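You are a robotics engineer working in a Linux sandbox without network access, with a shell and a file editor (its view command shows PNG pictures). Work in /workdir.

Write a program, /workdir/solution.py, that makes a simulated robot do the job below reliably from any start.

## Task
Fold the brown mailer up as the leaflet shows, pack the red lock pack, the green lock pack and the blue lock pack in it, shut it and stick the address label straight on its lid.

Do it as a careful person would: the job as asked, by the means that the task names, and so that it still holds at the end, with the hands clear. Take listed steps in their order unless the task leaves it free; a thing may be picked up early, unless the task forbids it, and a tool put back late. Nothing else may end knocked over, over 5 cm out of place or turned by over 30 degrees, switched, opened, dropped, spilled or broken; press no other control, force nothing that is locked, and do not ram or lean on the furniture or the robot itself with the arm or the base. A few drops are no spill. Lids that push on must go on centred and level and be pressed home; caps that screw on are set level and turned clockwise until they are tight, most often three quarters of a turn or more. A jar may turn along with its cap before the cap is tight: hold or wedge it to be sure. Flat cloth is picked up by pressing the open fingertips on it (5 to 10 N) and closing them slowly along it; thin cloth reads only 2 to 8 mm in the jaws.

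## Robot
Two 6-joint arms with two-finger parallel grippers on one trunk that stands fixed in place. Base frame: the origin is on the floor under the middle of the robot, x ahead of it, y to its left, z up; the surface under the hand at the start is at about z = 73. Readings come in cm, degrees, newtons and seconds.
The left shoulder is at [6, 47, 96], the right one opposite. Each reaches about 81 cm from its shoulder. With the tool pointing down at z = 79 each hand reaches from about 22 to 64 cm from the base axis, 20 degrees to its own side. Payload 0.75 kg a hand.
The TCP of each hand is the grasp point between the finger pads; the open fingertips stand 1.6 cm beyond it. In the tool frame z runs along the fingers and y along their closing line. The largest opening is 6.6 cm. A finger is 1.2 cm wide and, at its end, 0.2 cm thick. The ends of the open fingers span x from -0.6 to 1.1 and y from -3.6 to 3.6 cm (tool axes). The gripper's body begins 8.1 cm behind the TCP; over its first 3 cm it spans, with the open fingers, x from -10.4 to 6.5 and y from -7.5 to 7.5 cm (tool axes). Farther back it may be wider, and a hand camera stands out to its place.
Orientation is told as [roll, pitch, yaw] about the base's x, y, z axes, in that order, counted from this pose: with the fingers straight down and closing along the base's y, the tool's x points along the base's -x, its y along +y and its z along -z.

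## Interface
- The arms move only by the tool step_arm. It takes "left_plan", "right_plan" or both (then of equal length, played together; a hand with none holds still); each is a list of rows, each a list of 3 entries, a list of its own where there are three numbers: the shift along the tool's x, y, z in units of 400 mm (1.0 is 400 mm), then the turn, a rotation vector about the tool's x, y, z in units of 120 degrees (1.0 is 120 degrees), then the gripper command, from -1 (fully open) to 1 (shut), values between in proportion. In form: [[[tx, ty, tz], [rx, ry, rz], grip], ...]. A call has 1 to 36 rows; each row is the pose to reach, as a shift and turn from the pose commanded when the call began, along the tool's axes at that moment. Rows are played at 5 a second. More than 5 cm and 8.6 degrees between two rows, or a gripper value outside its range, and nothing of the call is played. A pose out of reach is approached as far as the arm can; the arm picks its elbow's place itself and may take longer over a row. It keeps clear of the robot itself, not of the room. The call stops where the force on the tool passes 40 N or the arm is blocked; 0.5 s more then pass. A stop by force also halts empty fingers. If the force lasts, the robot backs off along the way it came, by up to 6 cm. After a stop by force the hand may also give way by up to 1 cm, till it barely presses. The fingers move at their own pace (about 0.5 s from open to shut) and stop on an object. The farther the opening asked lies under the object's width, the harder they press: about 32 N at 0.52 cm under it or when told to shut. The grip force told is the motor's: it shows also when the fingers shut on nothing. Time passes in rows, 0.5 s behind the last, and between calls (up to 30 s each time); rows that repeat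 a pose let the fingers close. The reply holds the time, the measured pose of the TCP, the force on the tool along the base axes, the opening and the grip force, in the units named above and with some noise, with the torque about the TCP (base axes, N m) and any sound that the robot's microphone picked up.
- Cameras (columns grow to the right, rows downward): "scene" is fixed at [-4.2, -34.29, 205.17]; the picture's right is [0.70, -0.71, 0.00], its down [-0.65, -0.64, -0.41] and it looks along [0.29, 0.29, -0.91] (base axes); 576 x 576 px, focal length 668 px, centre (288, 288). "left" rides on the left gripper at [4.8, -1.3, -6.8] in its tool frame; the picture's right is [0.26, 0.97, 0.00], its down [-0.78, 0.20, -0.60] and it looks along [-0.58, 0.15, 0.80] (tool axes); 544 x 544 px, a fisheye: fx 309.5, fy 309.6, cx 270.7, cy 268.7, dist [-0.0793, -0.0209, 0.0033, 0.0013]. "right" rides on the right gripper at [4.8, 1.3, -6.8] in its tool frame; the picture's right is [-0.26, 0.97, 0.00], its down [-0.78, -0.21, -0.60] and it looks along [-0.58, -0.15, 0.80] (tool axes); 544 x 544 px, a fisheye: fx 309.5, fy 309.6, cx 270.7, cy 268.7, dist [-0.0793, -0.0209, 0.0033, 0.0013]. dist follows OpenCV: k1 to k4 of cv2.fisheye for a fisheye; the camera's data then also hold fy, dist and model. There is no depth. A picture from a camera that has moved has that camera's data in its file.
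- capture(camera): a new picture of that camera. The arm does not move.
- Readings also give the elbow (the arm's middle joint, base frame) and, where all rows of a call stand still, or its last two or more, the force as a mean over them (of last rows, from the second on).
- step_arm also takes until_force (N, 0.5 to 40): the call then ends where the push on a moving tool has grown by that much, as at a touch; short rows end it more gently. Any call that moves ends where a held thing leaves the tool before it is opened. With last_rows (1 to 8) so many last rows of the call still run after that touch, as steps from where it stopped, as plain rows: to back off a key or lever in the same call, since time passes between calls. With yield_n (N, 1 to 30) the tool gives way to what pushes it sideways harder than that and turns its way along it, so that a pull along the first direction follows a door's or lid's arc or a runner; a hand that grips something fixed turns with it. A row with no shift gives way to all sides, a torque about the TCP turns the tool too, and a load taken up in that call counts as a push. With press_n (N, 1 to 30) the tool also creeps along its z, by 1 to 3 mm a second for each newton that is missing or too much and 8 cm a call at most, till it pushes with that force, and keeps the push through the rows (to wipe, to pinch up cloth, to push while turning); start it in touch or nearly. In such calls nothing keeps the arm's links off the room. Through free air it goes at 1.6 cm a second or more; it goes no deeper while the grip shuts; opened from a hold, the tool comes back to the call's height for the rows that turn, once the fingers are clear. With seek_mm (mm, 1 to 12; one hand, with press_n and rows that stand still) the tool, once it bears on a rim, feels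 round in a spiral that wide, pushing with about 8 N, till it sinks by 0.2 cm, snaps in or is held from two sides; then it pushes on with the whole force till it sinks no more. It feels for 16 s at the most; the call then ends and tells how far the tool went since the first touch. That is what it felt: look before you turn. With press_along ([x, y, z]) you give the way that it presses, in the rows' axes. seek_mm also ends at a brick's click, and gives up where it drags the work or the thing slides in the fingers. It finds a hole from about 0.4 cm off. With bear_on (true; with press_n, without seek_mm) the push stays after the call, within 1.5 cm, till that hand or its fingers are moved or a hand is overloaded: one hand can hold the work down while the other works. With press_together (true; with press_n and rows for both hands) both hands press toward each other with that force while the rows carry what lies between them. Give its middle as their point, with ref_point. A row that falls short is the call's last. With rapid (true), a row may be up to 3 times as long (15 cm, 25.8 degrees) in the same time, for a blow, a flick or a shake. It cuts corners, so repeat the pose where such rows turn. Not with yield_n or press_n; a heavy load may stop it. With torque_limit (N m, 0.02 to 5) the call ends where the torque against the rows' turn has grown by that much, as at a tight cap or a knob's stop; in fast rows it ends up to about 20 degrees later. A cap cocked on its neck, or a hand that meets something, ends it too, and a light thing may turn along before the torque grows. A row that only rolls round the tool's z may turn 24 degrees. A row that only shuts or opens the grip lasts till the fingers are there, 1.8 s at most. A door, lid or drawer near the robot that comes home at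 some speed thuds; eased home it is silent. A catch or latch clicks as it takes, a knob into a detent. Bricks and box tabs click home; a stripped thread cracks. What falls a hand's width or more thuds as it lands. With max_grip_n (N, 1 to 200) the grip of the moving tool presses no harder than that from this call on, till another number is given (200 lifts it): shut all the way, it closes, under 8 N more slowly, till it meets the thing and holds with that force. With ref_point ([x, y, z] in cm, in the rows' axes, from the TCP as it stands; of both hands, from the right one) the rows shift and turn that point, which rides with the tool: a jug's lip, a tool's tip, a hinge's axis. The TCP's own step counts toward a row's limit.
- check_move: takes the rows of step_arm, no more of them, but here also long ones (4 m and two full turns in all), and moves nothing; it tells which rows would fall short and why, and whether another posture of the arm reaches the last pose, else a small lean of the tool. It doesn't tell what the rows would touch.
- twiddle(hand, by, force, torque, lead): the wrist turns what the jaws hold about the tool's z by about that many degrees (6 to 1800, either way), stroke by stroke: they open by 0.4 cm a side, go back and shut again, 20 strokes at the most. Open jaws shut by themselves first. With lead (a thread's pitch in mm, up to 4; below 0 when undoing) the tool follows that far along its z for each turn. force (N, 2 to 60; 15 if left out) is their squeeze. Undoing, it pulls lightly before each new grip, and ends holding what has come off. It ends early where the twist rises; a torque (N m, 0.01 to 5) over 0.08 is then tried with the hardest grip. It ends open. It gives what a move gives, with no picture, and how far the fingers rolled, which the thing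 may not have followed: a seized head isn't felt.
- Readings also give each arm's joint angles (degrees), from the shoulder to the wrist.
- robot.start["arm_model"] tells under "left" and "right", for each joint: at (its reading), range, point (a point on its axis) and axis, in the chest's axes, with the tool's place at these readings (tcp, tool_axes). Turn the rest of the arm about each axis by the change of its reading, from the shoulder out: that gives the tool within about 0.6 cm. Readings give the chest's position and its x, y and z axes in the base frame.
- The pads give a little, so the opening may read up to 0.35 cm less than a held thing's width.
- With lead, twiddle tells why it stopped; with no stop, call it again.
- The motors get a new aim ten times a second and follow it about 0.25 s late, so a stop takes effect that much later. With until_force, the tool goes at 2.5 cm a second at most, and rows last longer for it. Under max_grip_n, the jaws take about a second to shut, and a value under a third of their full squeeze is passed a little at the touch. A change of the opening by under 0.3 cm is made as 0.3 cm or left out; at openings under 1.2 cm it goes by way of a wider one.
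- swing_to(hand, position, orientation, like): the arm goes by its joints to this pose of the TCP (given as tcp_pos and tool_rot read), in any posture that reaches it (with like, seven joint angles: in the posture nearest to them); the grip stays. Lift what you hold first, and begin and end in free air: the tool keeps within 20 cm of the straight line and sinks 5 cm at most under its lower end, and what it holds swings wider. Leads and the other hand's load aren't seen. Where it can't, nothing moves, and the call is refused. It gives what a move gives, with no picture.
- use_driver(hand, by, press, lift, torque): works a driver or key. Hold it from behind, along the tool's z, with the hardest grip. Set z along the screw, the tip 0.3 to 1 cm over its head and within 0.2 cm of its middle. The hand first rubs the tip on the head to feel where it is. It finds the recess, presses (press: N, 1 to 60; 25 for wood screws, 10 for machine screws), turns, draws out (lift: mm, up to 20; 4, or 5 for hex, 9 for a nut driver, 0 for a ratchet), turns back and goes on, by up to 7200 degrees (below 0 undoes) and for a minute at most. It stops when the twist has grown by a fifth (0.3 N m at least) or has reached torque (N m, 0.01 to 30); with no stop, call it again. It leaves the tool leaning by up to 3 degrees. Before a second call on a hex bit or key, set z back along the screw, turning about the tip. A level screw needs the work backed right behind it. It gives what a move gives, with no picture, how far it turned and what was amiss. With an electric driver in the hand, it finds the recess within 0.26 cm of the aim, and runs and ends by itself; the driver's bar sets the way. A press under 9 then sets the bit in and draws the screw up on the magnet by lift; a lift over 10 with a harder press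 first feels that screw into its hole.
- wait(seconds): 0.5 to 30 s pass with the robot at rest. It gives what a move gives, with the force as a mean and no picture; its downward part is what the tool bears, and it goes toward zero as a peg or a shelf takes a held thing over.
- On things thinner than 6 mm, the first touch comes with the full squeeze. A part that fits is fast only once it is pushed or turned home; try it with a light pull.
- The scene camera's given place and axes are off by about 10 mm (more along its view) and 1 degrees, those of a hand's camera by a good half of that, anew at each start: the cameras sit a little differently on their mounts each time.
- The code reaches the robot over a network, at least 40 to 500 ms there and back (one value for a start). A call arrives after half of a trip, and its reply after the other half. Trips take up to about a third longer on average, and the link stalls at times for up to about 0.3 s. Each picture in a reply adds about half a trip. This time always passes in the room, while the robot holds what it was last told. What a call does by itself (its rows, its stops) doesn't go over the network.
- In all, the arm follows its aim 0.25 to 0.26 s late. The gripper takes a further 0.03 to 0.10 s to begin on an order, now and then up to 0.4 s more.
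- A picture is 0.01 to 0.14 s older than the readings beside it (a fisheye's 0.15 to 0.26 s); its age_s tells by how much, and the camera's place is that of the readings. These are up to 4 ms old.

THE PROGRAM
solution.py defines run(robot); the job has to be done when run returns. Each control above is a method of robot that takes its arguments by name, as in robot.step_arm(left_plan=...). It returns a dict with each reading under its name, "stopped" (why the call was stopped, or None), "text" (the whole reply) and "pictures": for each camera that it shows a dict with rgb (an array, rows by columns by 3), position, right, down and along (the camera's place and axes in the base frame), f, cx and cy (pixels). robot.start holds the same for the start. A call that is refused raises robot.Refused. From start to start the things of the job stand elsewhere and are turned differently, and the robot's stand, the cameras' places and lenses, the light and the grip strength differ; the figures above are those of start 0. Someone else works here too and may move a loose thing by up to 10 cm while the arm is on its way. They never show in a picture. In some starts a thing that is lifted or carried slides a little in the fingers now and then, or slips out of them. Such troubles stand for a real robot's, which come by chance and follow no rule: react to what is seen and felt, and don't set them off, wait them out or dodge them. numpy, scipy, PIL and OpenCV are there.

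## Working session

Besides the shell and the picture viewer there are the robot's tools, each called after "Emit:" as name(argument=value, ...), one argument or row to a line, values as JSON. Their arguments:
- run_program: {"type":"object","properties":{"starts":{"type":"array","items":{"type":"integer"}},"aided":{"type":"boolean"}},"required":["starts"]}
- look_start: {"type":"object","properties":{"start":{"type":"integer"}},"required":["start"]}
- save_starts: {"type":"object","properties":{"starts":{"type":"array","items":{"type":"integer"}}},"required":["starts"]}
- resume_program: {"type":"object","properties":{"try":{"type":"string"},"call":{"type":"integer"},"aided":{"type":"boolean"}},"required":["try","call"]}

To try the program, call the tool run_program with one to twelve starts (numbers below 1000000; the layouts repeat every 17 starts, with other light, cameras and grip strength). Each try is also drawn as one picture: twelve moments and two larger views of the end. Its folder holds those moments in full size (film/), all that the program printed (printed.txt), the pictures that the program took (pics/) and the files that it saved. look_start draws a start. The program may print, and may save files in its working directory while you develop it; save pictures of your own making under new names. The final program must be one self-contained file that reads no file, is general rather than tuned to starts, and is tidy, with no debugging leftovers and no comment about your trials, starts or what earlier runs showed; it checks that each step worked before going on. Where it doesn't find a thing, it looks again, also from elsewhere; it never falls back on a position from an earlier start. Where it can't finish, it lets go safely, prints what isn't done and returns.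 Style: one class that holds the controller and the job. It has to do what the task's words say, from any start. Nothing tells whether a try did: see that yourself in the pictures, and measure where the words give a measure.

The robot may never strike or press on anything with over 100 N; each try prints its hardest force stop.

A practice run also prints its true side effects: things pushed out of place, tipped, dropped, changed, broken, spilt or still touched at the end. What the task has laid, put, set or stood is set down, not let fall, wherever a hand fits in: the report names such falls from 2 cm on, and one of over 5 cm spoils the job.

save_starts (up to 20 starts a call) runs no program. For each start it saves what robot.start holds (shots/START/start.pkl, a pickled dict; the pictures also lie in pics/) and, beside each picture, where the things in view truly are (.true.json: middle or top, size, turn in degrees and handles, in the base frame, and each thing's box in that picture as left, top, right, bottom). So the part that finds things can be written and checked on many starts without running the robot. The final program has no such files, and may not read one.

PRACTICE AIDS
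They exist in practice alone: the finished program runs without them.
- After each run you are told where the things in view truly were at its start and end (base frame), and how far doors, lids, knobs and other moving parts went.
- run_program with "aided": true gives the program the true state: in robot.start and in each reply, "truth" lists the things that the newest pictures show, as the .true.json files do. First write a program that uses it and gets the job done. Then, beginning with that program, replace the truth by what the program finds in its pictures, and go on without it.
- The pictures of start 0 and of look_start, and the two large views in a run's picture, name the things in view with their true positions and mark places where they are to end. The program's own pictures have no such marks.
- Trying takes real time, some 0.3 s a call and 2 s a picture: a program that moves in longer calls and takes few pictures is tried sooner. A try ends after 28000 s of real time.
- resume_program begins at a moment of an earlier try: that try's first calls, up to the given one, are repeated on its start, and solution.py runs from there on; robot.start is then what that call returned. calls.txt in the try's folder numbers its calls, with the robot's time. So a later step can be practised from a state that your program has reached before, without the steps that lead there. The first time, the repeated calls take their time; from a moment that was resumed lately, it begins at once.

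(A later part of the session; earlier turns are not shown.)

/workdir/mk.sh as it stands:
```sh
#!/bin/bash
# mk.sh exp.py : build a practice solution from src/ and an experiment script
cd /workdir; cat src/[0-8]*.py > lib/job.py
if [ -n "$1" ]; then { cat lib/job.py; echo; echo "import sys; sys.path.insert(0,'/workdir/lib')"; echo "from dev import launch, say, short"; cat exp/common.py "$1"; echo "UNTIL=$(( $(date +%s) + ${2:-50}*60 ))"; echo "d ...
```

```bash
cd /workdir && cat src/50_fold.py
```

```text
    # ------------------------------------------------------------------ folding

    def spot(self, name, point, **angles):
        """Where in the box frame a point of a panel of the flat blank is, with some creases at other angles."""
        return carry(self.panel_poses(frame(), {**self.fold, **angles})[NAMES.index(name)], point)

    def catch_edge(self, hand, place, edge, length, pitch=0, spin=0, gap=0.6):
        """Close one fingertip against a free edge while the other presses on the card; whether it grips.

        In the frame of this place the flap points toward the hand's own side.
        """
        def at(roll, height, press=0.0, push=0.0):
            point = [edge[0], edge[1] + gap - OPEN / 2, height + 0.55 * abs(sin(pitch))]
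            return self.tip(hand, point, [roll, pitch, spin], OPEN, place=place, force=[0, -push, -press])

        self.go(**{hand: [at(0, 5), at(0, 1.4)]})
        self.move(**{hand: [at(0, CARD), at(0, CARD, 10)]}, pace=0.7, touching=True)
        card = self.tip_at(hand, cos(spin))[2]
        self.move(**{hand: at(5, CARD, 10)}, touching=True)
        roll = np.clip(np.degrees((card - self.tip_at(hand, -cos(spin))[2] - 0.06) / (OPEN + 0.2)), -1, 4)
        self.move(**{hand: at(roll, CARD / 2, 16, 3)}, touching=True)
        self.play([{hand: (self.sent[hand], length - 1.8)}], max_grip_n=7)
        return self.now[hand + '_width'] > length - 1.3

    def roll_up(self, hand, place, edge, length, most, pitch=0, spin=0, gap=0.6):
        """Catch a flap's edge, roll it up as far as the arm reaches and let it go."""
        caught = self.catch_edge(hand, place, edge, length, pitch, spin, gap)
        start, width, force = self.aimed(hand), self.width[hand], self.force[hand]
        pivot = carry(place, [edge[0], SIDE[hand] * (edge[1] - length - 0.2), CARD / 2])

        def at(angle):
            rotation = turn(SIDE[hand] * angle * place[:3, 0])
            return frame(rotation, pivot - rotation @ pivot) @ start

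        angle = caught * next((angle for angle in range(most, 20, -3) if self.strain(hand, at(angle)) < 0.3), 20)
        if caught:
            steps = (1, 2, 3.5, 6, *np.linspace(10, angle, angle // 4))
            self.move(**{hand: [(at(step), width, force) for step in steps]}, touching=True, rest=4)
            caught = self.now[hand + '_width'] > width + 0.4
        say('   roll',angle,caught,self.now[hand + '_width'])
        self.move(**{hand: [(at(angle), OPEN, share * force) for share in (0.3, 0)]}, touching=True, max_grip_n=200)
        self.move(**{hand: [self.shifted(hand, 3 * UP), (frame(None, 7 * UP) @ start, OPEN, np.zeros(3))]}, touching=True)
        return angle * caught

    def fork(self, angle, point, width=OPEN):
        """The left hand's waypoint with its lower fingertip on a point of the lid, the back wall being at this angle."""
        spin = np.interp(angle + self.fold['lid'], [0, 36, 150], [0, 40, 93])
        return self.tip('left', self.spot('lid', point, back=angle), [58, 0, spin], width, finger=-1)

    def open_flap(self, hand, name, least, yaw, *catch, **grasp):
        """Roll a flap up by its edge till it stays open far enough for a finger."""
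        for _ in range(7):
            if self.fold[name] > least:
                return
            peak = self.fold[name] + self.roll_up(hand, self.box @ frame(turn([0, 0, yaw])), *catch, **grasp)
            self.fold[name] = max(self.fold[name], 0.5 * (peak - 13))
            self.park(hand)
            self.look(loose={name: 8, 'back': 4})
        raise Failed(f'the {name} flap could not be lifted off the table')

    def swing_back_wall(self, peak):
        """Push the back wall up to an angle with a finger behind the lid."""
        rest = self.fold['back']
        if rest < 15:
            x = 19.3
            self.go(left=[self.fork(0, [x, 16.5, z]) for z in (5, 0.7)])
            way = [self.fork(angle, [x, y, 0.45]) for angle, y in ((0, 14.5), (0, 9.0), (3, 8.4), (8, 7.6), (16, 7))]
        else:
            x = 18.2
            self.go(left=[self.fork(rest, [x, 17, z]) for z in (2, -2.0)])
            way = [self.fork(rest, [x, 8.5, -2.0])]
        way += [self.fork(angle, [x, 7, 0]) for angle in (*np.arange(max(30, rest + 5), peak, 8), peak)]
        self.move(left=way, pace=1.2, touching=True)

    def leave_lid(self, start, rest):
        """Let the back wall swing back to its rest and draw the fingers out sideways."""
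        way = [self.fork(angle, [18.5, 7, 0]) for angle in np.arange(start, rest - 15, -8)]
        self.move(left=way + [self.fork(rest - 15, [18.5, 18, 0])], pace=2.0, touching=True)
        self.fold['back'] = rest

    def bear_down(self, hand, pose):
        """Press a wall over till the shut hand is at this pose, and give the crease time to set."""
        force = 8
        for _ in range(7):
            self.move(**{hand: (pose, 0.0, -force * UP)}, pace=0.4, touching=True, rest=3)
            miss = self.tool(hand)[2, 3] - pose[2, 3]
            say('   bear',round(force,1),round(miss,2),self.now[hand+'_contact_force'])
            force = np.clip(force + min(4, 8 * miss) * (abs(miss) > 0.12), 4, 23)
        self.now = self.robot.wait(seconds=12)
        self.peek(hand)

    def lid_pinch(self, wall, lid, width):
        """The left hand's waypoint with its far pad flat on the back of the lid."""
        place = self.box @ frame(turn([0, 90 - wall - lid, 0]), self.spot('back', [12.2, 0, CARD / 2], back=wall))
        return self.tip('left', [CARD / 2 + 0.1, 7, 6], [54, 0, 90], width, -1, place)

    def set_back_wall(self, peak):
        """Overbend the back wall by pressing the upright lid down on it, which leaves the lid leaning back."""
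        self.swing_back_wall(88)
        self.move(left=[self.lid_pinch(92, 0, width) for width in (5, 0.3)], pace=1.0, touching=True)
        self.grip('left', 0)
        self.where('left'); self.peek('left')
        way = [self.lid_pinch(wall, 98 - wall, 0.3)[0] for wall in np.linspace(98, peak, 8)]
        self.move(left=[(pose, 0.0, np.zeros(3)) for pose in way[:-1]], pace=0.4, touching=True)
        self.bear_down('left', way[-1])
        self.move(left=[(pose, 0.0, np.zeros(3)) for pose in way[:-4:-1]], pace=1.5, touching=True)
        self.move(left=[self.lid_pinch(118, -26, 2.5), self.lid_pinch(100, -30, 5)], pace=1.5, touching=True)
        self.fold.update({'back': 0.6 * peak, 'lid': -27, 'left back ear': -30, 'right back ear': -30})
        self.move(left=[self.fork(self.fold['back'], [18.5, y, -2]) for y in (7, 18)], pace=2.0, touching=True)

    def front_hook(self, angle, reach, drop=0.0, width=2.0):
        """The right hand's waypoint with its near fingertip behind the front wall."""
        point = [3.2, 5.9 + reach * cos(angle), CARD / 2 + reach * sin(angle) - drop]
        lean = np.interp(angle, [20, 60, 150], [2, 14, 8])
        return self.tip('right', point, [lean, 17, 0], width, -1, self.box @ frame(turn([0, 0, -90])))

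    def sweep_front_wall(self, peak=146):
        """Hook the front wall's edge, push it over and give the crease time to set."""
        def hook(angles):
            return [self.front_hook(angle, 5.0, width=3.0) for angle in angles]

        rest = self.fold['front']
        if rest < 45:
            drop = min(1.3, 6.3 * sin(rest) - 0.6)
            self.go(right=[self.front_hook(rest, 7.0, down, OPEN) for down in (-4, drop + 0.7 * sin(rest))])
            self.play([{'right': (self.sent['right'], 3.0)}], max_grip_n=4)
            width = self.now['right_width']
            way = [self.front_hook(angle, 7.1 - (OPEN - width) / 2, drop - 0.6 * max(0, sin(angle) - sin(rest)), width)
                   for angle in np.arange(rest + 2, 58, 5)]
            self.move(right=[(pose, 3.0, force) for pose, _, force in way], pace=0.8, touching=True)
            self.where('right',-1); self.peek('right')
        else:
            self.go(right=[self.front_hook(rest - 20, 6.0, down, 5) for down in (-5, 0)])
        self.move(right=hook(np.linspace(72, peak - 6, 8)), pace=1.0, touching=True, max_grip_n=200)
        aim = peak
        for _ in range(5):
            self.move(right=hook([aim]), pace=1.0, touching=True)
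            x, _, z = self.tip_at('right', -1)
            short = peak - np.degrees(np.arctan2(z - CARD / 2, -x - 5.9))
            say('   front',round(aim),round(short,1),self.now['right_contact_force'])
            if short < 1.5:
                break
            aim = min(peak + 18, aim + short)
        self.now = self.robot.wait(seconds=18)
        self.peek('right')
        self.move(right=hook(np.linspace(aim, 70, 7)) + [self.front_hook(70, 5, -6, 3.0)], pace=1.5, touching=True)
        self.fold.update({'front': 0.6 * peak, 'left front ear': -15, 'right front ear': -15})

    def ear_push(self, hand, wall, angle, lift=0.0):
        """The waypoint with the shut fingertips on the outside of an ear.

        The left ears are pushed low, to spare the walls, which nothing holds up yet.
        """
        name, back, low = f'{hand} {wall} ear', wall == 'back', hand == 'left'
        ahead = np.interp(angle, [-45, 0, 15, 70, 130], [0, 12, 14, -16, -20] if back else [-6, -12, -12, -6, -4])
        leans = [44, 46, 48] if low else [46, 30, 18] if back else [18, 18, 18]
        lean, height, reach = (np.interp(angle, [15, 80, 130], values)
                               for values in (leans, [7.4, 8.6, 8.2] if low else [8, 9.6, 9.8], [13.5, 13.1, 13.0]))
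        upright = np.interp(angle, [-10, 15, 80], [self.fold[wall], 97, 94]) if low else 90
        point = self.spot(name, [height if back else -height, SIDE[hand] * reach, -0.3], **{wall: upright, name: max(angle, -40)})
        point[0] += np.sign(point[0]) * max(0, -40 - angle) / 10
        return self.tip(hand, point * [1, SIDE[hand], 1] + lift * np.array([0, sin(lean), cos(lean)]), [lean, ahead, 0])

    def sweep_ear(self, hand, wall, peak):
        """Push an ear in, past its place."""
        name = f'{hand} {wall} ear'
        start = self.fold[name] - 25
        self.move(**{hand: [self.ear_push(hand, wall, start, lift) for lift in (8, 0)]})
        self.move(**{hand: [self.ear_push(hand, wall, angle) for angle in np.linspace(start + 16, peak, 13)]},
                  pace=1.2, touching=True, rest=8)
        self.peek(OTHER[hand],hand)
        self.move(**{hand: [self.ear_push(hand, wall, angle, lift) for angle, lift in ((100, 0), (70, 0.5), (60, 8))]},
                  touching=True)
        self.fold[name] = 0.56 * peak

    def side_touch(self, hand, y, z, lean, width, finger):
        """The waypoint with a fingertip here in the cross-section of this hand's side wall."""
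        return self.tip(hand, [-0.8, y, z], [lean, np.interp(lean, [0, 25], [-14, -8]), 0], width, finger)

    def straddle(self, height, width, press=0):
        """The right hand's waypoint with one finger on the base and the other outside the front wall."""
        return self.tip('right', [-2.3, 5, height], [19, 3, -90], width, 1, force=-press * UP)

    def wall_pinch(self, height, width, place=None, press=0):
        """The left hand's waypoint astride the finished left wall."""
        return self.tip('left', [-2, 9, height], [0, -15, 0], width, place=place, force=-press * UP)

    def grasp_box(self):
        """Take hold of the finished left wall."""
        for _ in range(3):
            self.go(left=[self.wall_pinch(height, 4.5) for height in (11, 7.5)])
            if self.move(left=self.wall_pinch(1.6, 4.5), pace=1.5):
                self.move(left=self.wall_pinch(1.6, 0), touching=True, rest=3)
                if 0.5 < self.now['left_width'] < 1.3:
                    return
            self.move(left=[self.shifted('left', z * UP, 4.5) for z in (0.1, 10)], touching=True)
            self.park()
            self.look()
        raise Failed('the box could not be taken hold of')

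    def shift_box(self, goal):
        """Slide the box to a place by its left wall, which stays in the hand."""
        self.move(left=[self.wall_pinch(1.6, 0, between(self.box, goal, share), 3) for share in (0, 0.5, 1)],
                  pace=1.5, touching=True, rest=1)
        self.box = goal

    def put_box(self, goal):
        """Slide the box to a place and let go of its wall."""
        self.shift_box(goal)
        self.move(left=[self.wall_pinch(height, 3) for height in (1.6, 1.6, 1.6, 10)], touching=True)
        self.park()
        self.look(loose={'lid': 5})

    def right_side_place(self):
        """A place for the box where the right hand gets at its side, within reach and clear of the feeder."""
        def cost(place):
            poses = [place @ touch for touch in touches]
            cramped = max(self.strain('right', pose) for pose in poses) + self.strain('left', place @ hold)
            near = max(0, 2.0 - min(self.feeder_gap(pose) for pose in poses[:2]))
            return 5 * cramped + 3 * near + abs(heading(place)) / 12 + abs(place[0, 3] - 37) / 6 + abs(place[1, 3] - 6) / 8

        touches = [inverse(self.box) @ self.side_touch('right', *point)[0] for point in (
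            (23.3, 1, 52, OPEN, -1), (20, 1, 52, OPEN, -1), (5.6, 6.7, -10, 0.4, 1), (8.5, 1.2, 0, 0.9, 1), (9, 8.3, 30, OPEN, -1))]
        hold = inverse(self.box) @ self.wall_pinch(1.6, 0)[0]
        return min((on_table(x, y, yaw) for x in (33, 36, 39) for y in range(2, 14, 2) for yaw in (0, 12)), key=cost)

    def roll_side(self, hand):
        """Raise a side wall, fold its inner half over the ears and pinch it flat against them; whether it lies flat."""
        def follow(points, pace=1.0):
            done = self.move(**{hand: [self.side_touch(hand, *point) for point in points]}, pace=pace, touching=True, rest=1)
            self.where(hand,points[-1][-1],np.round(points[-1][:2],1))
            return done

        if self.fold[f'{hand} outer'] < 25:
            self.go(**{hand: [self.side_touch(hand, 23.3, z, 52, OPEN, -1) for z in (6, 0.75)]})
            arc = [(9.33 + 8.15 * cos(angle), CARD / 2 + 8.15 * sin(angle), np.interp(angle, [10, 90], [52, 30]), OPEN, -1)
                   for angle in (12, 24, 38, 52, 66, 80, 93)]
            follow([(17.6, 0.6, 52, OPEN, -1)] + arc + [(y, z, 30, OPEN, -1) for y, z in ((8.0, 7.7), (7.4, 7.2), (6.9, 6.7))])
            self.peek(hand)
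            follow([(6.7, 6.7, 25, 0.4, -1)], 0.4)
            follow([(5.8, 6.7, -6, 0.4, 1)])
            follow([(5.7, 6.7, -12, 2.5, 1), (5.6, 6.7, -11, OPEN, 1)], 0.3)
        else:
            _, y, z = self.spot(f'{hand} inner', [0, SIDE[hand] * 19.5, 0]) * SIDE[hand]
            z = abs(z)
            self.go(**{hand: [self.side_touch(hand, y + off, z + off, 35, OPEN, 1) for off in (5, 1.5)]})
            follow([(y - 0.3, z - 0.5, 35, OPEN, 1), (y / 2 + 2.6, z / 2 + 3.0, 24, OPEN, 1), (5.6, 6.3, 12, OPEN, 1)])
        follow([(5.4, 5.6, 10, OPEN, 1), (5.3, 4.8, 3, 4.6, 1)], 0.8)
        self.peek(hand)
        if hand == 'left':
            self.move(right=self.straddle(CARD, 4.3, 14), touching=True, rest=1)
        flat = (follow([(5.9, 3.6, 0, 3.7, 1), (6.9, 2.2, 0, 2.8, 1), (7.3, 1.3, 0, 2.6, 1)], 0.6)
                and self.tip_at(hand)[2] < 2.6 and follow([(8.95, 1.6, 0, 0, 0)], 0.15) and self.now[hand + '_width'] < 1.15)
        self.peek(hand)
        if flat:
            self.move(**{hand: [self.side_touch(hand, 9, z, 0, 3.5, 0) for z in (1.6, 1.6, 1.6, 10)]}, touching=True)
        else:
            self.move(**{hand: [self.side_touch(hand, y, z, lean, OPEN, 1)
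                                for y, z, lean in ((5.4, 5.6, 10), (6, 7, 15), (10, 11, 30), (12, 15, 30))]}, pace=1.2, touching=True)
        return flat

    def latch(self, hand):
        """Stroke down the side wall with a light pinch till its tabs click into the base; gives the clicks."""
        def at(height, width, press=0):
            return *self.side_touch(hand, 9, height, 0, width, 0)[:2], -press * UP

        self.move(**{hand: at(2.4, 3)}, pace=1.5)
        self.move(**{hand: at(2.4, 0)}, touching=True, rest=5, max_grip_n=7)
        clicks = self.now['text'].count('click')
        self.move(**{hand: [at(1.9, 0, 8), at(0.9, 0, 8)]}, pace=0.4, touching=True, rest=1)
        clicks += self.now['text'].count('click')
        self.move(**{hand: [at(height, 3.5) for height in (0.9, 0.9, 0.9, 10)]}, touching=True, max_grip_n=200)
        return clicks
```

```bash
cd /workdir && cat src/60_shut.py src/70_label.py
```

```text
    # ------------------------------------------------------------------ shutting

    def lid_touch(self, hand, lid, y, ahead, width, finger, press=0):
        """The waypoint with the jaws astride the lid, a fingertip being this far ahead of the card's middle."""
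        place = self.box @ frame(turn([0, -lid, 0]), [5.9, 0, 6.3 + CARD / 2])
        return self.tip(hand, [-ahead, y, 6.5], [60, 0, 90], width, finger, place, -press * UP)

    def take_lid(self):
        """Pinch the lid beside its left wing, set it upright and press the box on the table by it."""
        def at(lid, y, width, press=0):
            return self.lid_touch('left', lid, y, 0.4 * width / 6, width, 0, press)

        for _ in range(3):
            lid = self.fold['lid'] + self.fold['back'] - 90
            self.go(left=[at(lid, y, 6) for y in (19, 15.5)])
            self.move(left=at(lid, 6.5, 6), pace=2.0)
            self.move(left=[at(lid, 6.5, width) for width in (3, 1.5, 0.7, 0)], touching=True, rest=3)
            self.peek('right',tag='pinched')
            if self.now['left_width'] > 0.1:
                self.move(left=[at(share * lid, 6.5, 0, press) for share, press in ((1, 3), (0.5, 6), (0, 10))],
                          pace=0.4, touching=True, rest=1)
                self.fold.update(back=90, lid=0)
                self.peek('right',tag='upright'); self.where('left')
                return
            self.move(left=[at(lid, y, 6) for y in (6.5, 6.5, 19)], touching=True)
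            self.park()
            self.look(loose={'lid': 30})
        raise Failed('the lid could not be taken hold of')

    def crease_tuck(self):
        """Push the tuck flap forward with the flank of the right hand's shut fingers, then down."""
        def at(x, z, push=0):
            return self.tip('right', [x, 0, z], [15, -38, 0], force=[-push, 0, 0])

        x, _, z = self.spot('tuck', [28.0, 0, -0.3], tuck=118)
        for _ in range(3):
            self.move(right=[self.tip('right', [12, 16, 28], [15, -38, 0]), at(13, 28), at(13, 20.6)])
            self.move(right=[at(6, 20.6, 3), at(1.4, 20.6, 3), at(1.3, 18), at(x, z)], pace=1.0, touching=True, rest=5)
            self.peek('left'); self.where('right')
            self.move(right=[at(1.3, 18), at(1.2, 21), at(1.2, 25), self.tip('right', [3, 17, 24], [40, 0, 45])], touching=True)
            self.fold['tuck'] = 62
            self.park('right')
            self.look(['right'], loose={'tuck': 65, 'lid': 4})
            if self.fold['tuck'] > 45:
                return
        raise Failed('the tuck flap could not be folded')

    def wing_touch(self, hand, angle, reach=4.3):
        """The waypoint with the near fingertip on the outside of a wing and the far one behind the lid."""
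        ahead = reach * sin(angle)
        width = np.interp(angle, [110, 135], [OPEN, ahead + 0.5])
        return self.lid_touch(hand, 0, 8.2 + reach * cos(angle), ahead, width, 1)

    def fold_wing(self, hand):
        """Push a wing round, pinch it on the lid and press the box on the table by it."""
        name = f'{hand} wing'
        for _ in range(3):
            start = self.fold[name] - 35
            self.move(**{hand: [self.wing_touch(hand, start, reach) for reach in (9, 4.6)]})
            arc = [self.wing_touch(hand, angle, np.interp(angle, [60, 100], [4.6, 4.3])) for angle in np.linspace(start + 15, 110, 11)]
            self.move(**{hand: arc[:5]}, pace=0.8, touching=True)
            self.peek(hand)
            self.move(**{hand: arc[5:]}, pace=0.8, touching=True)
            self.peek(hand)
            self.move(**{hand: [self.wing_touch(hand, angle) for angle in (122, 135, 150, 165)]}, pace=0.6, touching=True, rest=2)
            if apart(self.tool(hand), self.aimed(hand))[0] < 1.2:
                self.move(**{hand: self.lid_touch(hand, 0, 4.2, 0, 0, 0)}, pace=0.4, touching=True, rest=3)
                self.peek(hand); self.where(hand)
                if 0.5 < self.now[hand + '_width'] < 1.3:
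                    self.move(**{hand: self.lid_touch(hand, 0, 4.2, 0, 0, 0, 10)}, touching=True)
                    self.fold[name] = 100
                    return
            self.move(**{hand: [self.lid_touch(hand, 0, y, 0, OPEN, 0) for y in (7, 19)]}, pace=1.0, touching=True)
            self.park(hand)
            self.look([hand], loose={name: 100, 'lid': 4})
        raise Failed(f'the {name} could not be folded')

    def leave_wing(self, hand):
        way = ((165, 4.3), (135, 4.3), (110, 4.3), (80, 4.5), (50, 7), (25, 12))
        return [self.lid_touch(hand, 0, 4.2, 0, 0, 0)] + [self.wing_touch(hand, angle, reach) for angle, reach in way]

    def lid_push(self, lid, gap=0.1, press=0.0):
        """The right hand's waypoint with its shut fingertips on the outside of the lid."""
        point = self.spot('lid', [21.4, 0, -gap], lid=lid)
        return self.tip('right', point, [18, np.interp(lid, [30, 70], [10, 0]), 0], force=-press * UP)

    def hinge_hold(self, lid, off=0.0, press=0.0):
        """The left hand's waypoint with one fingertip behind the back wall and the other on the lid."""
        low, high = np.array([6.35, 0, 5.0]), self.spot('lid', [17.3, 0, -0.2], lid=lid)
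        line = low - high
        place = self.box @ frame(turn([0, np.degrees(np.arctan2(-line[2], line[0])), 0]), (low + high) / 2)
        return self.tip('left', [0, 0.9 * off, off], [42, 0, 90], min(OPEN, np.linalg.norm(line) - 0.2), place=place,
                        force=-press * UP)

    def tuck_push(self, lid, tuck, over, push=2.5, back=0.0):
        """The right hand's waypoint with its fingers' flank on the tuck flap, their tips this far over its edge."""
        x, _, z = self.spot('tuck', [29.35 - max(0, over), 0, 0], lid=lid, tuck=tuck)
        ahead = np.interp(lid + tuck, [100, 155, 190], [6, 2, -20])
        return self.tip('right', [x - back - 0.55 + 0.2 * min(0, over), 0, z + min(0, over) + 0.55 * sin(ahead)],
                        [14, ahead, 0], force=[push, 0, 0])

    def lower_lid(self):
        """Press the lid down, first by its tuck flap, which stays outside; it springs back halfway."""
        def at(lid, gap=0.2, tuck=self.fold['tuck'] + 12):
            point = self.spot('tuck', [26.8, 0, -gap], lid=lid, tuck=tuck)
            return self.tip('right', point, [20, np.interp(lid, [0, 60], [6, -4]), 0])

        start, tuck = self.fold['lid'], self.fold['tuck']
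        above = at(start, 2.5, tuck)
        self.move(right=[(frame(None, [0, -15, 3]) @ above[0], *above[1:]), above])
        self.move(right=[at(angle) for angle in np.linspace(start, 62, 8)], pace=1.2, touching=True, rest=1)
        self.peek('scene'); self.where('right')
        self.move(right=[at(40, 1.0, tuck), at(15, 2.5, tuck), self.lid_push(15, 2)], touching=True)
        self.move(right=[self.lid_push(angle) for angle in np.linspace(25, 87, 7)], pace=1.2, touching=True, rest=10)
        self.peek('scene'); self.where('right')
        self.move(right=[self.lid_push(angle) for angle in (70, 50, 25)], touching=True)
        self.fold['lid'] = 50

    def tuck_in(self):
        """Bend the tuck flap in by its edge, slide up on its face and take it down behind the front wall."""
        tuck, lid = self.fold['tuck'], self.fold['lid']
        pose, width, force = self.tuck_push(lid, tuck, -1.5, 0, 2.0)
        self.go(left=[self.hinge_hold(lid, off) for off in (5, 1.5)], right=[(frame(None, z * UP) @ pose, width, force) for z in (9, 0)])
        self.move(left=self.hinge_hold(lid), pace=1.0, rest=1)
        self.where('left',1); self.where('left',-1)
        self.move(right=[self.tuck_push(lid, angle, -1.5, np.interp(angle, [tuck, 90], [1, 2.5])) for angle in np.linspace(tuck, 104, 7)],
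                  pace=0.6, touching=True)
        self.where('right'); self.peek('scene')
        self.move(left=self.hinge_hold(lid, 0, 3), right=self.tuck_push(lid, 107, 1.5), pace=0.5, touching=True)
        self.where('right'); self.peek('scene')
        for angle in (lid + 3, 60, 68):
            self.move(left=self.hinge_hold(angle, 0, 3), right=self.tuck_push(angle, 125, 1.7), pace=0.4, touching=True)
            self.where('right', tag=str(angle)); self.where('left',1); self.peek('scene')
        self.move(left=self.hinge_hold(73, 0, 5), right=self.shifted('right', [-2.5, 0, 1]), pace=0.5, touching=True)
        self.peek('scene')
        self.move(right=[self.shifted('right', 6 * UP), self.lid_push(68, 1.5)], touching=True)
        self.move(left=self.hinge_hold(73, 5), right=self.lid_push(80), touching=True)
        self.move(right=[self.lid_push(90, press=press) for press in (3, 12)], pace=0.6, touching=True, rest=8)
        self.where('right'); self.peek('scene')
        self.unhold('right', (0, 0, 9))
        self.fold.update(lid=91, tuck=89)

    # ------------------------------------------------------------------ the label

    def slide_shut_box(self, goal):
        """Slide the shut mailer under two fingertips."""
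        def at(share, height=0.0, press=0.0):
            pose, width, force = self.tip('left', [0, 0, 6.6 + height], [22, 0, 90], OPEN, place=between(self.box, goal, share))
            return pose, width, press * (0.35 * unit(goal[:3, 3] - self.box[:3, 3]) * (share > 0) - UP)

        self.move(left=[at(0, 5), at(0, 1)])
        self.move(left=[at(0), at(0, 0, 9)] + [at(share, 0, 9) for share in (0.05, 0.5, 1)], pace=1.0, touching=True)
        self.box = goal
        self.unhold('left')

    def find_label(self):
        """Look over the right of the table till the label is seen on its feeder."""
        for point, angles in (([36, 32, 22], [0, 10, 0]), ([29, 38, 22], [0, 5, 0]), ([46, 33, 22], [0, 15, 0]),
                              ([38, 44, 24], [0, 10, 0]), ([40, 22, 24], [-10, 10, 0])):
            self.move(right=self.tip('right', point, angles, OPEN, place=FLOOR), pace=4.0, rest=2)
            view = self.picture('right')
            rough = self.spot_label(view)
            self.label = None if rough is None else self.fit_label(view, rough, [0, 0, 5, 1, 1, 0.1])
            if self.label is not None:
                return
        raise Failed('the label was not found')

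    def label_pinch(self, place, x, z, tilt, width=0.0):
        """The right hand's waypoint along a label's axis, tilted down, with its lower fingertip here."""
        return self.tip('right', [x, 0, z], [0, tilt - 90, 90], width, 1, place)

    def scoop(self, tilt):
        """The waypoints that put the lower fingertip under the label's free end, and those that turn it up and pinch it."""
        x, z = -4.6 + 1.5 * cos(tilt), -1.5 * sin(tilt)
        wide = min(OPEN, (1.5 * sin(tilt) + 0.6) / cos(tilt))
        under = [(x - 4.5 * cos(tilt) - 0.5, z + 4.5 * sin(tilt), wide), (x - 1.5 * cos(tilt) - 0.5, -0.2, wide),
                 (x - 0.5, z - 0.1, wide), (x, z, wide)]
        pinch = [(x + 0.25, -0.3, 0.75 * wide), (x + 0.6, 0.9, 1.5), (x + 1.2, 2.1, 0.0)]
        return [[self.label_pinch(self.label, x, z, tilt, width) for x, z, width in way] for way in (under, pinch)]

    def peel_label(self):
        """Scoop up the label's free end, pinch it and peel it off the feeder."""
        def cost(tilt):
            under, pinch = self.scoop(tilt)
            return max(self.strain('right', pose) for pose, _, _ in under + pinch) + abs(tilt - 64) / 50

        for _ in range(4):
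            tilt, before = min(range(52, 77, 4), key=cost), self.label
            say('   tilt',tilt,round(cost(tilt),2))
            self.go(right=self.scoop(tilt)[0][0], rest=2)
            self.label = self.fit_label(self.picture('right'), before, [0, 0, 4, 1, 1, 0.3], (30, 20, 12, 8, 5, 3))
            if self.label is None:
                self.find_label()
            elif apart(before, self.label)[0] < 1.5:
                break
        say('   label at',self.label[:3,3],heading(self.label)); lab(self)
        under, pinch = self.scoop(tilt)
        self.go(right=under[:2])
        self.move(right=under[2:], pace=0.6)
        self.where('right'); lab(self)
        self.move(right=pinch, pace=0.35, touching=True, rest=3)
        lab(self)
        self.move(right=[self.label_pinch(self.label, 4.5 - 7.4 * cos(tilt), z, tilt) for z in (7.4 * sin(tilt), 10.5)],
                  pace=1.0, touching=True)

    def label_place(self):
        return self.box @ frame(None, [0, -2.3, 6.5])

    def label_over(self, place, angle, height=0.0):
        """The waypoint that has the label's far end this high over its place, and its near end raised by this angle."""
        return self.label_pinch(place, 4.5 - 7.45 * cos(angle), 7.45 * sin(angle) + height, 30)

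    def held_label(self):
        """Show the label to the left hand over the lid; how it sits in the fingers, or None if it is not there."""
        self.go(right=[self.label_over(self.label_place(), 37, height) for height in (7, 2)],
                left=self.tip('left', [8, 9, 13], [25, 10, 130], OPEN), rest=2)
        meant = self.tool('right') @ frame([[0, -1, 0], [0, 0, -1], [1, 0, 0]], [0.25, 0, 1.6])
        meant = meant @ frame(turn([0, 7, 0])) @ frame(None, [2.9, 0, 0])
        view = self.picture('left')
        seen = self.fit_label(view, meant, [2, 4, 8, 0.6, 0.6, 0.2], (30, 20, 12, 8, 5, 3))
        say('   held',None if seen is None else ((inverse(meant)@seen)[:3,3],turn_of((inverse(meant)@seen)[:3,:3]))); lab(self)
        if seen is None:
            return None
        grip = inverse(meant) @ seen
        return frame(turn([0, 0, heading(grip)]), grip[:3, 3] * [1, 1, 0])

    def lid_press(self, point, steps):
        """Move the left hand's shut fingertips over a point of the shut lid, through these (height, force)."""
        self.move(left=[self.tip('left', [*point[:2], 6.5 + height], [30, 8, 0], force=-force * UP) for height, force in steps],
                  pace=1.0, touching=True)

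    def lay_label(self, grip):
        """Lay the label's far end on the lid, press it on, and draw the finger out from under the near end."""
        place = self.label_place() @ inverse(grip)
        self.go(right=self.label_over(place, 37, 1.2))
        self.move(right=[self.label_over(place, angle) for angle in (37, 30, 22, 14, 7)], pace=0.6, touching=True)
        lab(self)
        self.move(left=self.tip('left', [3.2, -2.3, 11], [30, 8, 0]))
        self.lid_press((3.2, -2.3), ((1, 0), (0, 0), (0, 8), (0, 8), (0, 0), (1, 0)))
        self.lid_press((1.0, -2.3), ((1, 0), (0, 0), (0, 8), (0, 8)))
        self.move(right=[self.label_pinch(place, x, z, 30, 1.6) for x, z in ((-2.9, 0.8), (-3.6, 0.5), (-5.8, 0.4), (-6, 5))],
                  pace=0.5, touching=True)
        self.unhold('left')
        lab(self)

    def press_label(self):
        """Press the label on from end to end, and see that it lies straight."""
        def seen():
            self.move(left=self.tip('left', [0, 4, 14], [10, 0, 70], OPEN), right=self.home('right'), rest=2)
            label = self.fit_label(self.picture('left'), self.label_place(), [0, 0, 8, 1.5, 1.5, 0.1], (40, 25, 15, 8, 5, 3))
            if label is None:
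                raise Failed('the label is not seen on the lid')
            return inverse(self.box) @ label

        label = seen()
        for x in (3.4, 1.1, -1.1, -3.4):
            self.lid_press(carry(label, [x, 0, 0]), ((1.5, 0), (0, 0), (0, 8), (0, 8), (0, 8), (0, 0), (1.5, 0)))
        self.rise('left')
        label = seen()
        say('   stuck',label[:3,3],heading(label)); lab(self)
        self.park()
        if abs(heading(label)) > 8:
            raise Failed(f'the label sits {abs(heading(label)):.0f} degrees askew')
```

```bash
cd /workdir && cat src/80_job.py; cat lib/view.py lib/ed.py lib/dry.py exp/common.py
```

```text
    # ------------------------------------------------------------------ the job, step by step

    def survey(self):
        self.calibrate()
        self.find_packs()
        self.find_label()
        self.leftmost = max(pack[1, 3] for pack in self.packs.values())
        self.line = min(1.0, self.leftmost - 19.5)

    def clear_table(self):
        """Put the packs where the blank and the hands won't meet them, and lay the blank square."""
        goal = on_table(27.7, self.line, 0)
        parts = ([[x, y, 0] for x in (-6, 6) for y in (-23, 23)], [[x, y, 0] for x in (-12, 21) for y in (-14.5, 14.5)],
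                 [[x, y, 0] for x in (21, 29.4) for y in (-8, 8)])
        swept = [np.concatenate([carry(between(self.box, goal, share), part) for share in (0, 0.5, 1)]) for part in parts]
        self.make_room(self.work_zones() + swept)
        self.park()
        self.look()

    def raise_lid(self):
        """Crease the back wall, so that the lid stands off the table."""
        for _ in range(4):
            self.bring(27.7, (9, 12))
            self.open_flap('left', 'left wing', 12.5, 0, (19.9, 13.6), 5.4, 44, pitch=-22)
            self.clamp('right')
            self.swing_back_wall(95)
            self.peek('left')
            self.leave_lid(95, 52)
            self.unhold('right')
            self.park()
            self.look(loose={'back': 60, 'left wing': 8, 'lid': 4})
            if self.fold['back'] > 27:
                return
        raise Failed('the lid could not be raised')

    def fold_front(self):
        for _ in range(4):
            self.bring(37.5, (1, 18.5))
            self.open_flap('right', 'front', 11, -90, (3.2, 12.2), 6.3, 40, pitch=12, gap=0.4)
            self.hold('left', (3.5, 3.6), (26, 5, -78), 15)
            self.sweep_front_wall()
            self.unhold('left', (0, 4, 10))
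            self.park()
            self.look(loose={'front': 90, 'back': 5, 'left front ear': 35, 'right front ear': 35})
            if self.fold['front'] > 78:
                return
        raise Failed('the front wall does not stay up')

    def fold_back(self):
        for peak, least in ((156, 85), (163, 83), (168, 78)):
            self.bring(37.5, (1, 18.5), 1.5)
            self.clamp('right')
            self.set_back_wall(peak)
            self.unhold('right')
            self.park()
            self.look(loose={'back': 70, 'lid': 30, 'left back ear': 35, 'right back ear': 35, 'left wing': 8, 'front': 5})
            if self.fold['back'] > least:
                return
        raise Failed('the back wall does not stay up')

    def open_sides(self):
        self.bring(37.5, (1, 18.5), 1.5)
        for hand in SIDE:
            self.open_flap(hand, f'{hand} inner', 12.5, 0, (-0.8, 22.55), 6.25, 44, pitch=-6, spin=180, gap=0.45)

    def fold_left_ears(self):
        for _ in range(3):
            walls = [wall for wall in ('front', 'back') if self.fold[f'left {wall} ear'] < 60]
            if not walls:
                return
            self.clamp('right', (-1.2, 14.0), 4.8)
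            for wall in walls:
                self.sweep_ear('left', wall, 150)
            self.unhold('right', (0, 0, 12))
            self.park()
            self.look(loose={'left front ear': 140, 'left back ear': 140, 'front': 5, 'back': 5, 'lid': 5, 'left inner': 4})
        raise Failed('the left ears do not stay in')

    def fold_left_side(self):
        for _ in range(3):
            self.go(right=[self.straddle(height, 6.2) for height in (12, 1.5)])
            self.move(right=[self.straddle(CARD, *step) for step in ((6.2, 0), (6.2, 14), (3.5, 14))],
                      pace=0.5, touching=True, rest=3)
            clicks = self.roll_side('left') and self.latch('left')
            self.move(right=self.straddle(CARD, 6.2), touching=True)
            self.unhold('right', (0, 0, 12))
            self.park()
            if self.side_holds('left', clicks, SIDE):
                return
        raise Failed('the left side could not be rolled in')

    def side_holds(self, side, clicks, hands):
        """See whether a side that was rolled in has stayed so or has sprung back."""
        def state(*angles):
            return {**self.fold, **{f'{side} {part}': angle for part, angle in
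                                    zip(('outer', 'top', 'inner', 'front ear', 'back ear'), (*angles, 87, 87))}}

        views = [self.picture(hand) for hand in hands]
        latched, sprung = {**state(90, 81, 98), 'front': 90, 'back': 89}, state(50, 35, 65)
        fits = [self.track(views, self.box, fold, {'lid': 5})[3]['good'].mean() for fold in (latched, sprung)]
        holds = fits[0] + 0.03 * min(clicks, 2) > fits[1]
        say('   side',side,'clicks',clicks,np.round(fits,2))
        self.fold = latched if holds else sprung
        loose = {'lid': 5, 'right inner': 5, 'right front ear': 5, 'right back ear': 5} if side == 'left' else {'lid': 5}
        if not holds:
            loose.update({f'{side} outer': 45, f'{side} inner': 30, 'back': 5})
        self.look(hands, loose, views=views)
        return holds

    def fold_right_ears(self):
        self.grasp_box()
        self.shift_box(self.right_side_place())
        self.look(['right'], loose={'lid': 5, 'right inner': 5, 'right front ear': 25, 'right back ear': 25})
        for _ in range(3):
            walls = [wall for wall in ('front', 'back') if self.fold[f'right {wall} ear'] < 60]
            if not walls:
                return
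            for wall in walls:
                self.sweep_ear('right', wall, 152)
            self.park('right')
            self.look(['right'], loose={'right front ear': 140, 'right back ear': 140, 'lid': 5, 'right inner': 4})
        raise Failed('the right ears do not stay in')

    def fold_right_side(self):
        for _ in range(3):
            clicks = self.roll_side('right') and self.latch('right')
            self.park('right')
            if self.side_holds('right', clicks, ['right']):
                self.put_box(on_table(31, self.line, 0))
                return
        raise Failed('the right side could not be rolled in')

    def pack(self):
        for colour, point in zip(COLOURS, ([0.7, -2.5, CARD], [0.7, 3.15, CARD], [0.7, 0.3, CARD + PACK[2]])):
            self.pack_in(colour, point)
        self.park()
        self.look(loose={'lid': 5})

    def crease_lid(self):
        """Fold the tuck flap and both wings forward, one hand holding the lid for the other."""
        if not self.near(on_table(31, self.line, 0), 2.5, 8):
            self.grasp_box()
            self.put_box(on_table(31, self.line, 0))
        self.take_lid()
        self.crease_tuck()
        self.fold_wing('right')
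        self.move(left=[self.lid_touch('left', 0, y, 0, width, 0) for y, width in ((6.5, 0), (6.5, 5), (6.5, 5), (17, 5))], touching=True)
        self.fold_wing('left')
        self.move(**{hand: self.leave_wing(hand) for hand in SIDE}, pace=1.2, touching=True)
        self.fold['lid'] = -10
        self.park()
        self.look(loose={'lid': 30, 'tuck': 20, 'left wing': 40, 'right wing': 40})
        if min(self.fold['left wing'], self.fold['right wing']) < 75:
            raise Failed('the wings of the lid do not stay folded')

    def shut(self):
        self.lower_lid()
        self.park()
        self.look(loose={'lid': 50, 'tuck': 25})
        for _ in range(3):
            self.tuck_in()
            self.park()
            self.look(loose={'lid': 55})
            if self.fold['lid'] > 75:
                break
            self.fold['tuck'] = 50
            self.look(loose={'lid': 8, 'tuck': 40})
        if self.fold['lid'] < 85:
            raise Failed('the lid does not stay shut')

    def stick_label(self):
        self.slide_shut_box(on_table(39.5, self.line, 0))
        self.park()
        self.look()
        for _ in range(3):
            self.peel_label()
            grip = self.held_label()
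            if grip is not None:
                self.lay_label(grip)
                self.press_label()
                return
            self.find_label()
        raise Failed('the label could not be peeled off')

    def steps(self):
        """The steps, under what they achieve."""
        return {'folding the mailer': [self.survey, self.clear_table, self.raise_lid, self.fold_front, self.fold_back,
                                       self.open_sides, self.fold_left_ears, self.fold_left_side, self.fold_right_ears,
                                       self.fold_right_side],
                'packing it': [self.pack], 'shutting it': [self.crease_lid, self.shut], 'labelling it': [self.stick_label]}

    def withdraw(self):
        """Set down a pack that is still held, let go and take the hands clear."""
        if self.now['left_width'] > PACK[1] - 0.6 and self.now['left_grasp_force'] > 10:
            self.move(left=self.shifted('left', (TABLE + 2.2 - self.tool('left')[2, 3]) * UP), touching=True, until_force=15)
        self.restart(SIDE)
        self.move(**{hand: [self.shifted(hand, z * UP, OPEN) for z in (0, 0, 0, 8)] for hand in SIDE}, touching=True, max_grip_n=200)
        self.park()

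    def run(self):
        """Do the steps in their order; where one cannot be done, let go and tell what is left."""
        undone = self.steps()
        try:
            for name, steps in self.steps().items():
                for step in steps:
                    step()
                del undone[name]
        except (Failed, self.robot.Refused) as error:
            print(f'Stopped, as {error}. Not done: {", ".join(undone)}.')
            self.withdraw()
        else:
            print('The mailer is folded, packed, shut and labelled.')
import pickle,sys,glob,numpy as np,cv2
from PIL import Image, ImageDraw
def rundir(n=None):
    if n and "_" in str(n): return "/workdir/runs/%03d_start%s"%(int(n.split("_")[0]),n.split("_")[1])
    return sorted(glob.glob('/workdir/runs/*'))[-1] if n is None else glob.glob(f'/workdir/runs/{int(n):03d}_*')[0]
def log(n=None): return pickle.load(open(rundir(n)+'/log.pkl','rb'))
def sheet(ims,cols=4,size=None,names=None,out='/workdir/tmp/a.png'):
    size=size or 1600//cols
    t=[]
    for i,im in enumerate(ims):
        sc=size/max(im.shape[:2])
        a=cv2.resize(np.ascontiguousarray(im),None,fx=sc,fy=sc,interpolation=cv2.INTER_AREA if sc<1 else cv2.INTER_CUBIC)
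        c=np.zeros((size if im.shape[0]>=im.shape[1] else a.shape[0],size,3),np.uint8); c[:min(size,a.shape[0]),:min(size,a.shape[1])]=a[:size,:size]
        cv2.putText(c,str(names[i] if names else i),(3,14),0,0.5,(255,255,0),1); t.append(c)
    H=max(x.shape[0] for x in t); t=[np.pad(x,((0,H-x.shape[0]),(0,0),(0,0))) for x in t]
    while len(t)%cols: t.append(np.zeros_like(t[0]))
    Image.fromarray(np.vstack([np.hstack(t[i:i+cols]) for i in range(0,len(t),cols)])).save(out)
def up(e,gamma=1):
    im=e['pic']['rgb']; im=im if e['cam']=='scene' else im[::-1,::-1]
    return im if gamma==1 else (255*(im/255.)**gamma).astype(np.uint8)
if __name__=='__main__':
    a=sys.argv[1:]
    L=log(None if not a or a[0]=='-' else a[0])
    idx=eval(a[1]) if len(a)>1 else range(len(L))
    cols=int(a[2]) if len(a)>2 else 4
    size=int(a[3]) if len(a)>3 else None
    sheet([up(L[i],0.75) for i in idx],cols,size,names=[f"{i} {L[i]['cam']} {L[i]['tag']}" for i in idx])
def sub(f,a,b):
    f='/workdir/src/'+f.split('/')[-1]; s=open(f).read(); assert s.count(a)==1,(f,s.count(a),a); open(f,'w').write(s.replace(a,b))
def fn(f,name,new):
    """replace a whole method"""
    import re
    f='/workdir/src/'+f.split('/')[-1]; s=open(f).read()
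    m=re.search(r'(    @staticmethod\n)?    def '+name+r'\(.*?(?=\n    def |\n    @|\n    # ---|\Z)',s,re.S); assert m,name
    open(f,'w').write(s[:m.start()]+(new.strip('\n')+'\n' if new else '')+s[m.end()+(0 if new else 1):])
"""Dry run: a perfect follower that reports how near the hands come to the mailer in free moves."""
import sys; sys.path.insert(0,'/workdir/lib')
from chk import *
import builtins, copy, pickle
job.say=lambda *a: None; job.lab=lambda j: None
class Dry(MailerJob):
    def lead(s,hand,pose,force):
        c=super().lead(hand,pose,force); s.wanted.append((hand,s.aimed(hand),apart(s.aimed(hand),pose))); return c
    def move(s,left=None,right=None,touching=False,**kw):
        s.free=not touching; s.wanted=[]; f=sys._getframe(1)
        while f.f_code.co_name in('go','move','park','rise','unhold'): f=f.f_back
        s.caller=f'{f.f_code.co_name}:{f.f_lineno}'
        return super().move(left,right,touching=touching,**kw)
    def play(s,rows,resume=3,**kw):
        n=len(rows[0]); worst={}; last={}
        for i,(h,p,(d,a)) in enumerate(s.wanted):
            w=rows[min(i//n,len(rows)-1)][h][1]; B=np.concatenate(s.hand_blocks(w)); P=carry(p,B)
            o=OTHER[h]; op=last.get(o) or (s.tool(o),s.width[o]); last[h]=(p,w)
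            items=[('reach',0.15-d-a/5+s.limit),('table',P[B[:,2]<0,2].min()-73),('platform',np.maximum(P[:,0]-18,P[:,2]-83.7).min()-0.5),('hands',hand_gap(p,w,*op)-1)]
            if s.free or s.all: items+=list(clear(s,p,w,s.fold,limit=s.limit).items())
            for k,v in items:
                if v<s.limit and not(k.startswith('f+:') or k.startswith('f-:')) or (v<0 and k[:2] in('f+','f-')): worst[h[0]+' '+k]=round(float(min(v,worst.get(h[0]+' '+k,9))),1)
        if worst: print('  ',s.caller,'free' if s.free else 'touch',worst)
        s.wanted=[]
        for h in rows[0]:
            s.width[h]=rows[-1][h][1]; P=s.forward(h,s.aim[h]); q=np.array(s.now[h+'_joint angles'],float); q[JOINTS]=s.aim[h]
            s.now.update({h+'_tcp_pos':P[:3,3],h+'_tool_rot':Rotation.from_matrix(P[:3,:3]@DOWN).as_euler('xyz',degrees=True),h+'_joint angles':q,h+'_width':max(s.width[h],s.thick)})
        s.now['text']=''; return True
    def peek(s,*a,**k): pass
    def where(s,*a,**k): pass
    def picture(s,h): return None
    def look(s,*a,**k): return None
    def see_pack(s,view,colour,level=0): return s.packs[colour],1
def start(run,mark,limit=1.0):
    d=view.rundir(run); M={m[2]['stage']:m for m in pickle.load(open(d+'/marks.pkl','rb'))}
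    j=Dry.__new__(Dry); j.prepare_blank(); j.__dict__.update(copy.deepcopy(M[mark][2])); j.now=dict(view.log(run)[0]['now'])
    j.limit=limit; j.all=False; j.thick=0; j.wanted=[]; j.free=False; j.caller=''
    j.play([{h:(None,j.width[h]) for h in SIDE}]); return j
def true_line(j):
    l=j.truth['address label']; lab=on_table(*l['centre'][:2],l['yaw']+90)
    return max(-9,carry(lab,corners([12,12,7])+[3.9,0,0])[:,1].max()+24)
def lab(j):
    j.peek('right','left'); l=j.truth['address label']; b=j.truth.get('lid') or {}
    say('   label',l['centre'],l['yaw'],l['tilt'],l['foot_top_z'],j.now['right_width'],'lid',b.get('centre'),b.get('now'))
```

```bash
cd /workdir && python3 - <<'E'
import re
s=open('lib/dev.py').read()
s=s.replace("""            for i,(h,p,(d,a)) in enumerate(s.wanted):
                w=rows[min(i//n,len(rows)-1)][h][1];""","""            for i,(h,p,(d,a)) in enumerate(s.wanted):
                if h not in rows[0]: continue
                w=rows[min(i//n,len(rows)-1)][h][1];""")
open('lib/dev.py','w').write(s)
E
./mk.sh; grep -n "bear\|fold_back\|fold_front\|look\|!" runs/095_start22/out.txt | sed -n 1,75p | cut -c1-220
```

```text
3:  look17 [25.7  4.2] 18.1 err [-0.   0.  -0.9] good 340/366
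5:  look19 [27.5  0.9] 1.3 err [-0.1 -0.1 -0.7] good 331/343
7:  look21 [27.8  0.5] 0.5 err [-0.1 -0.2 -0.5] good 335/357 Lwing 16/18 back 0/None
10:  look24 [27.6  0.5] 1.1 err [ 0.  -0.2 -0.9] good 503/534 back 35/None Lwing 18/19 lid 1/None
12:  look26 [37.5  1.2] 0.7 err [ 0.2 -0.1 -0.3] good 479/622
14:  look28 [37.5  0.7] -1.6 err [ 0.1 -0.3 -0.6] good 527/625 front 10/None back 30/None
17:  look30 [37.9  1. ] -1.9 err [-0.  -0.2 -0.9] good 517/619 front 19/None back 29/None
24:  look34 [37.9  1. ] -1.8 err [ 0.  -0.3 -0.8] good 625/700 front 94/None back 30/None Lfront ear -36/-35 Rfront ear -36/-35
25:== fold_front @139 t=306.2 12:00
29:   bear 8 0.53 [-3.7, 5.0, 18.4]
30:   bear 12 0.24 [-3.2, 2.8, 20.3]
31:   bear 13.9 0.02 [-4.5, 2.8, 19.7]
32:   bear 13.9 -0.1 [-3.5, 1.5, 17.6]
33:   bear 13.9 -0.18 [-3.0, 1.5, 17.2]
34:   bear 12.4 -0.17 [-1.8, 2.0, 11.0]
35:   bear 11.0 -0.04 [-2.6, 2.1, 4.4]
37:  look38 [37.3  1.2] -0.0 err [ 0.  -0.1 -1. ] good 592/703 back 81/None lid -18/None Lback ear -10/-10 Rback ear -10/-10 Lwing 10/12 front 93/None
41:   bear 8 0.96 [-3.3, 4.2, 22.3]
42:   bear 12 0.68 [-1.8, 1.5, 22.9]
43:   bear 16 0.37 [-3.5, 0.0, 23.2]
44:   bear 19.0 0.01 [0.5, -2.8, 23.8]
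45:   bear 19.0 -0.49 [1.8, -6.7, 17.6]
46:   bear 15.1 -0.32 [0.3, -3.2, 1.2]
47:   bear 12.5 -0.22 [-0.2, -3.7, 2.0]
49:  look42 [37.1  1.2] 0.6 err [ 0.1 -0.1 -0.4] good 668/796 back 88/None lid -23/-24 Lback ear -32/-32 Rback ear -32/-32 Lwing 10/11 front 93/None
50:== fold_back @192 t=442.3 12:04
52:  look44 [37.3  0.6] 0.5 err [ 0.1 -0.2 -0.5] good 648/817 Linner -1/1 back 87/None
54:  look46 [37.2  0.3] -0.0 err [ 0.  -0.2 -1. ] good 639/814 Linner 17/18 back 86/None
56:  look48 [37.2  0.8] 1.1 err [ 0.1 -0.2 -0.9] good 660/800 Rinner 17/18 back 86/None
63:  look54 [37.3  1. ] 1.5 err [ 0.  -0.2 -0.5] good 658/791 Lfront ear 76/79 Lback ear 76/80 front 84/None back 83/None lid -24/None Linner 17/17
75:   !264 [607.8] heard: click, click
77:  look59 [37.8  1.3] 1.6 err  good 611/737 lid -26/None Rinner 17/None Rfront ear -25/None Rback ear -32/None
79:  look60 [33.1  9.9] 0.9 err [ 0.  -0.5 -0.1] good 278/333 lid -26/-25 Rinner 19/None Rfront ear -21/-21 Rback ear -35/None
86:  look65 [33.5 10.2] 1.5 err [ 0.1 -0.5 -0.5] good 273/328 Rfront ear 82/84 Rback ear 75/None lid -26/-25 Rinner 20/None
98:   !307 [693.1] heard: click, click
100:  look69 [33.3 10.1] 0.9 err  good 240/267 lid -25/None
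101:  look71 [31.5  1.5] 1.0 err [-0.1 -0.1 -1. ] good 552/670 lid -26/None
103:  look73 [31.5  1.3] 1.1 err [-0.1 -0.3 -0.9] good 266/301
105:  look76 [31.4  1.2] 1.2 err [-0.2 -0.4 -0.8] good 255/301
108:  look79 [31.4  1.3] 0.7 err [-0.2 -0.4 -0.3] good 264/304
110:  look82 [31.5  1.5] 0.7 err [-0.1 -0.2 -0.3] good 574/677 lid -26/None
117:  look86 [31.7  1.8] -0.9 err [-0.1 -0.5 -0.9] good 212/278 tuck 55/22 lid 3/2
126:  look94 [32.7  2.3] -1.8 err [-0.  -0.2 -0.8] good 543/627 lid -2/-2 tuck 23/22 Lwing 84/86 Rwing 102/104
132:   poor look 0.19607843137254902
133:  look98 [23.7  3.2] -0.9 err [ 0.2  0.  -0.9] good 260/359 lid 33/31 tuck 23/22
149:   !433 [926.9] right hand out of reach, approached as far as the arm can: row 1 (row 1: the arm would meet the robot's body; short by 0.4 cm and 1.0 degrees)
159:  look107 [29.   5.1] 18.5 err [ 0.  -0.  -0.5] good 365/495 lid 31/30
160:  look109 [29.   5.1] 18.6 err [ 0.  -0.  -0.4] good 372/500 lid 31/30 tuck 45/57
181:  look118 [28.5  5.5] 20.0 err [ 0.1 -0.  -0. ] good 422/467 lid 87/91
183:  look120 [39.4 -0.6] 4.8 err  good 311/384
```

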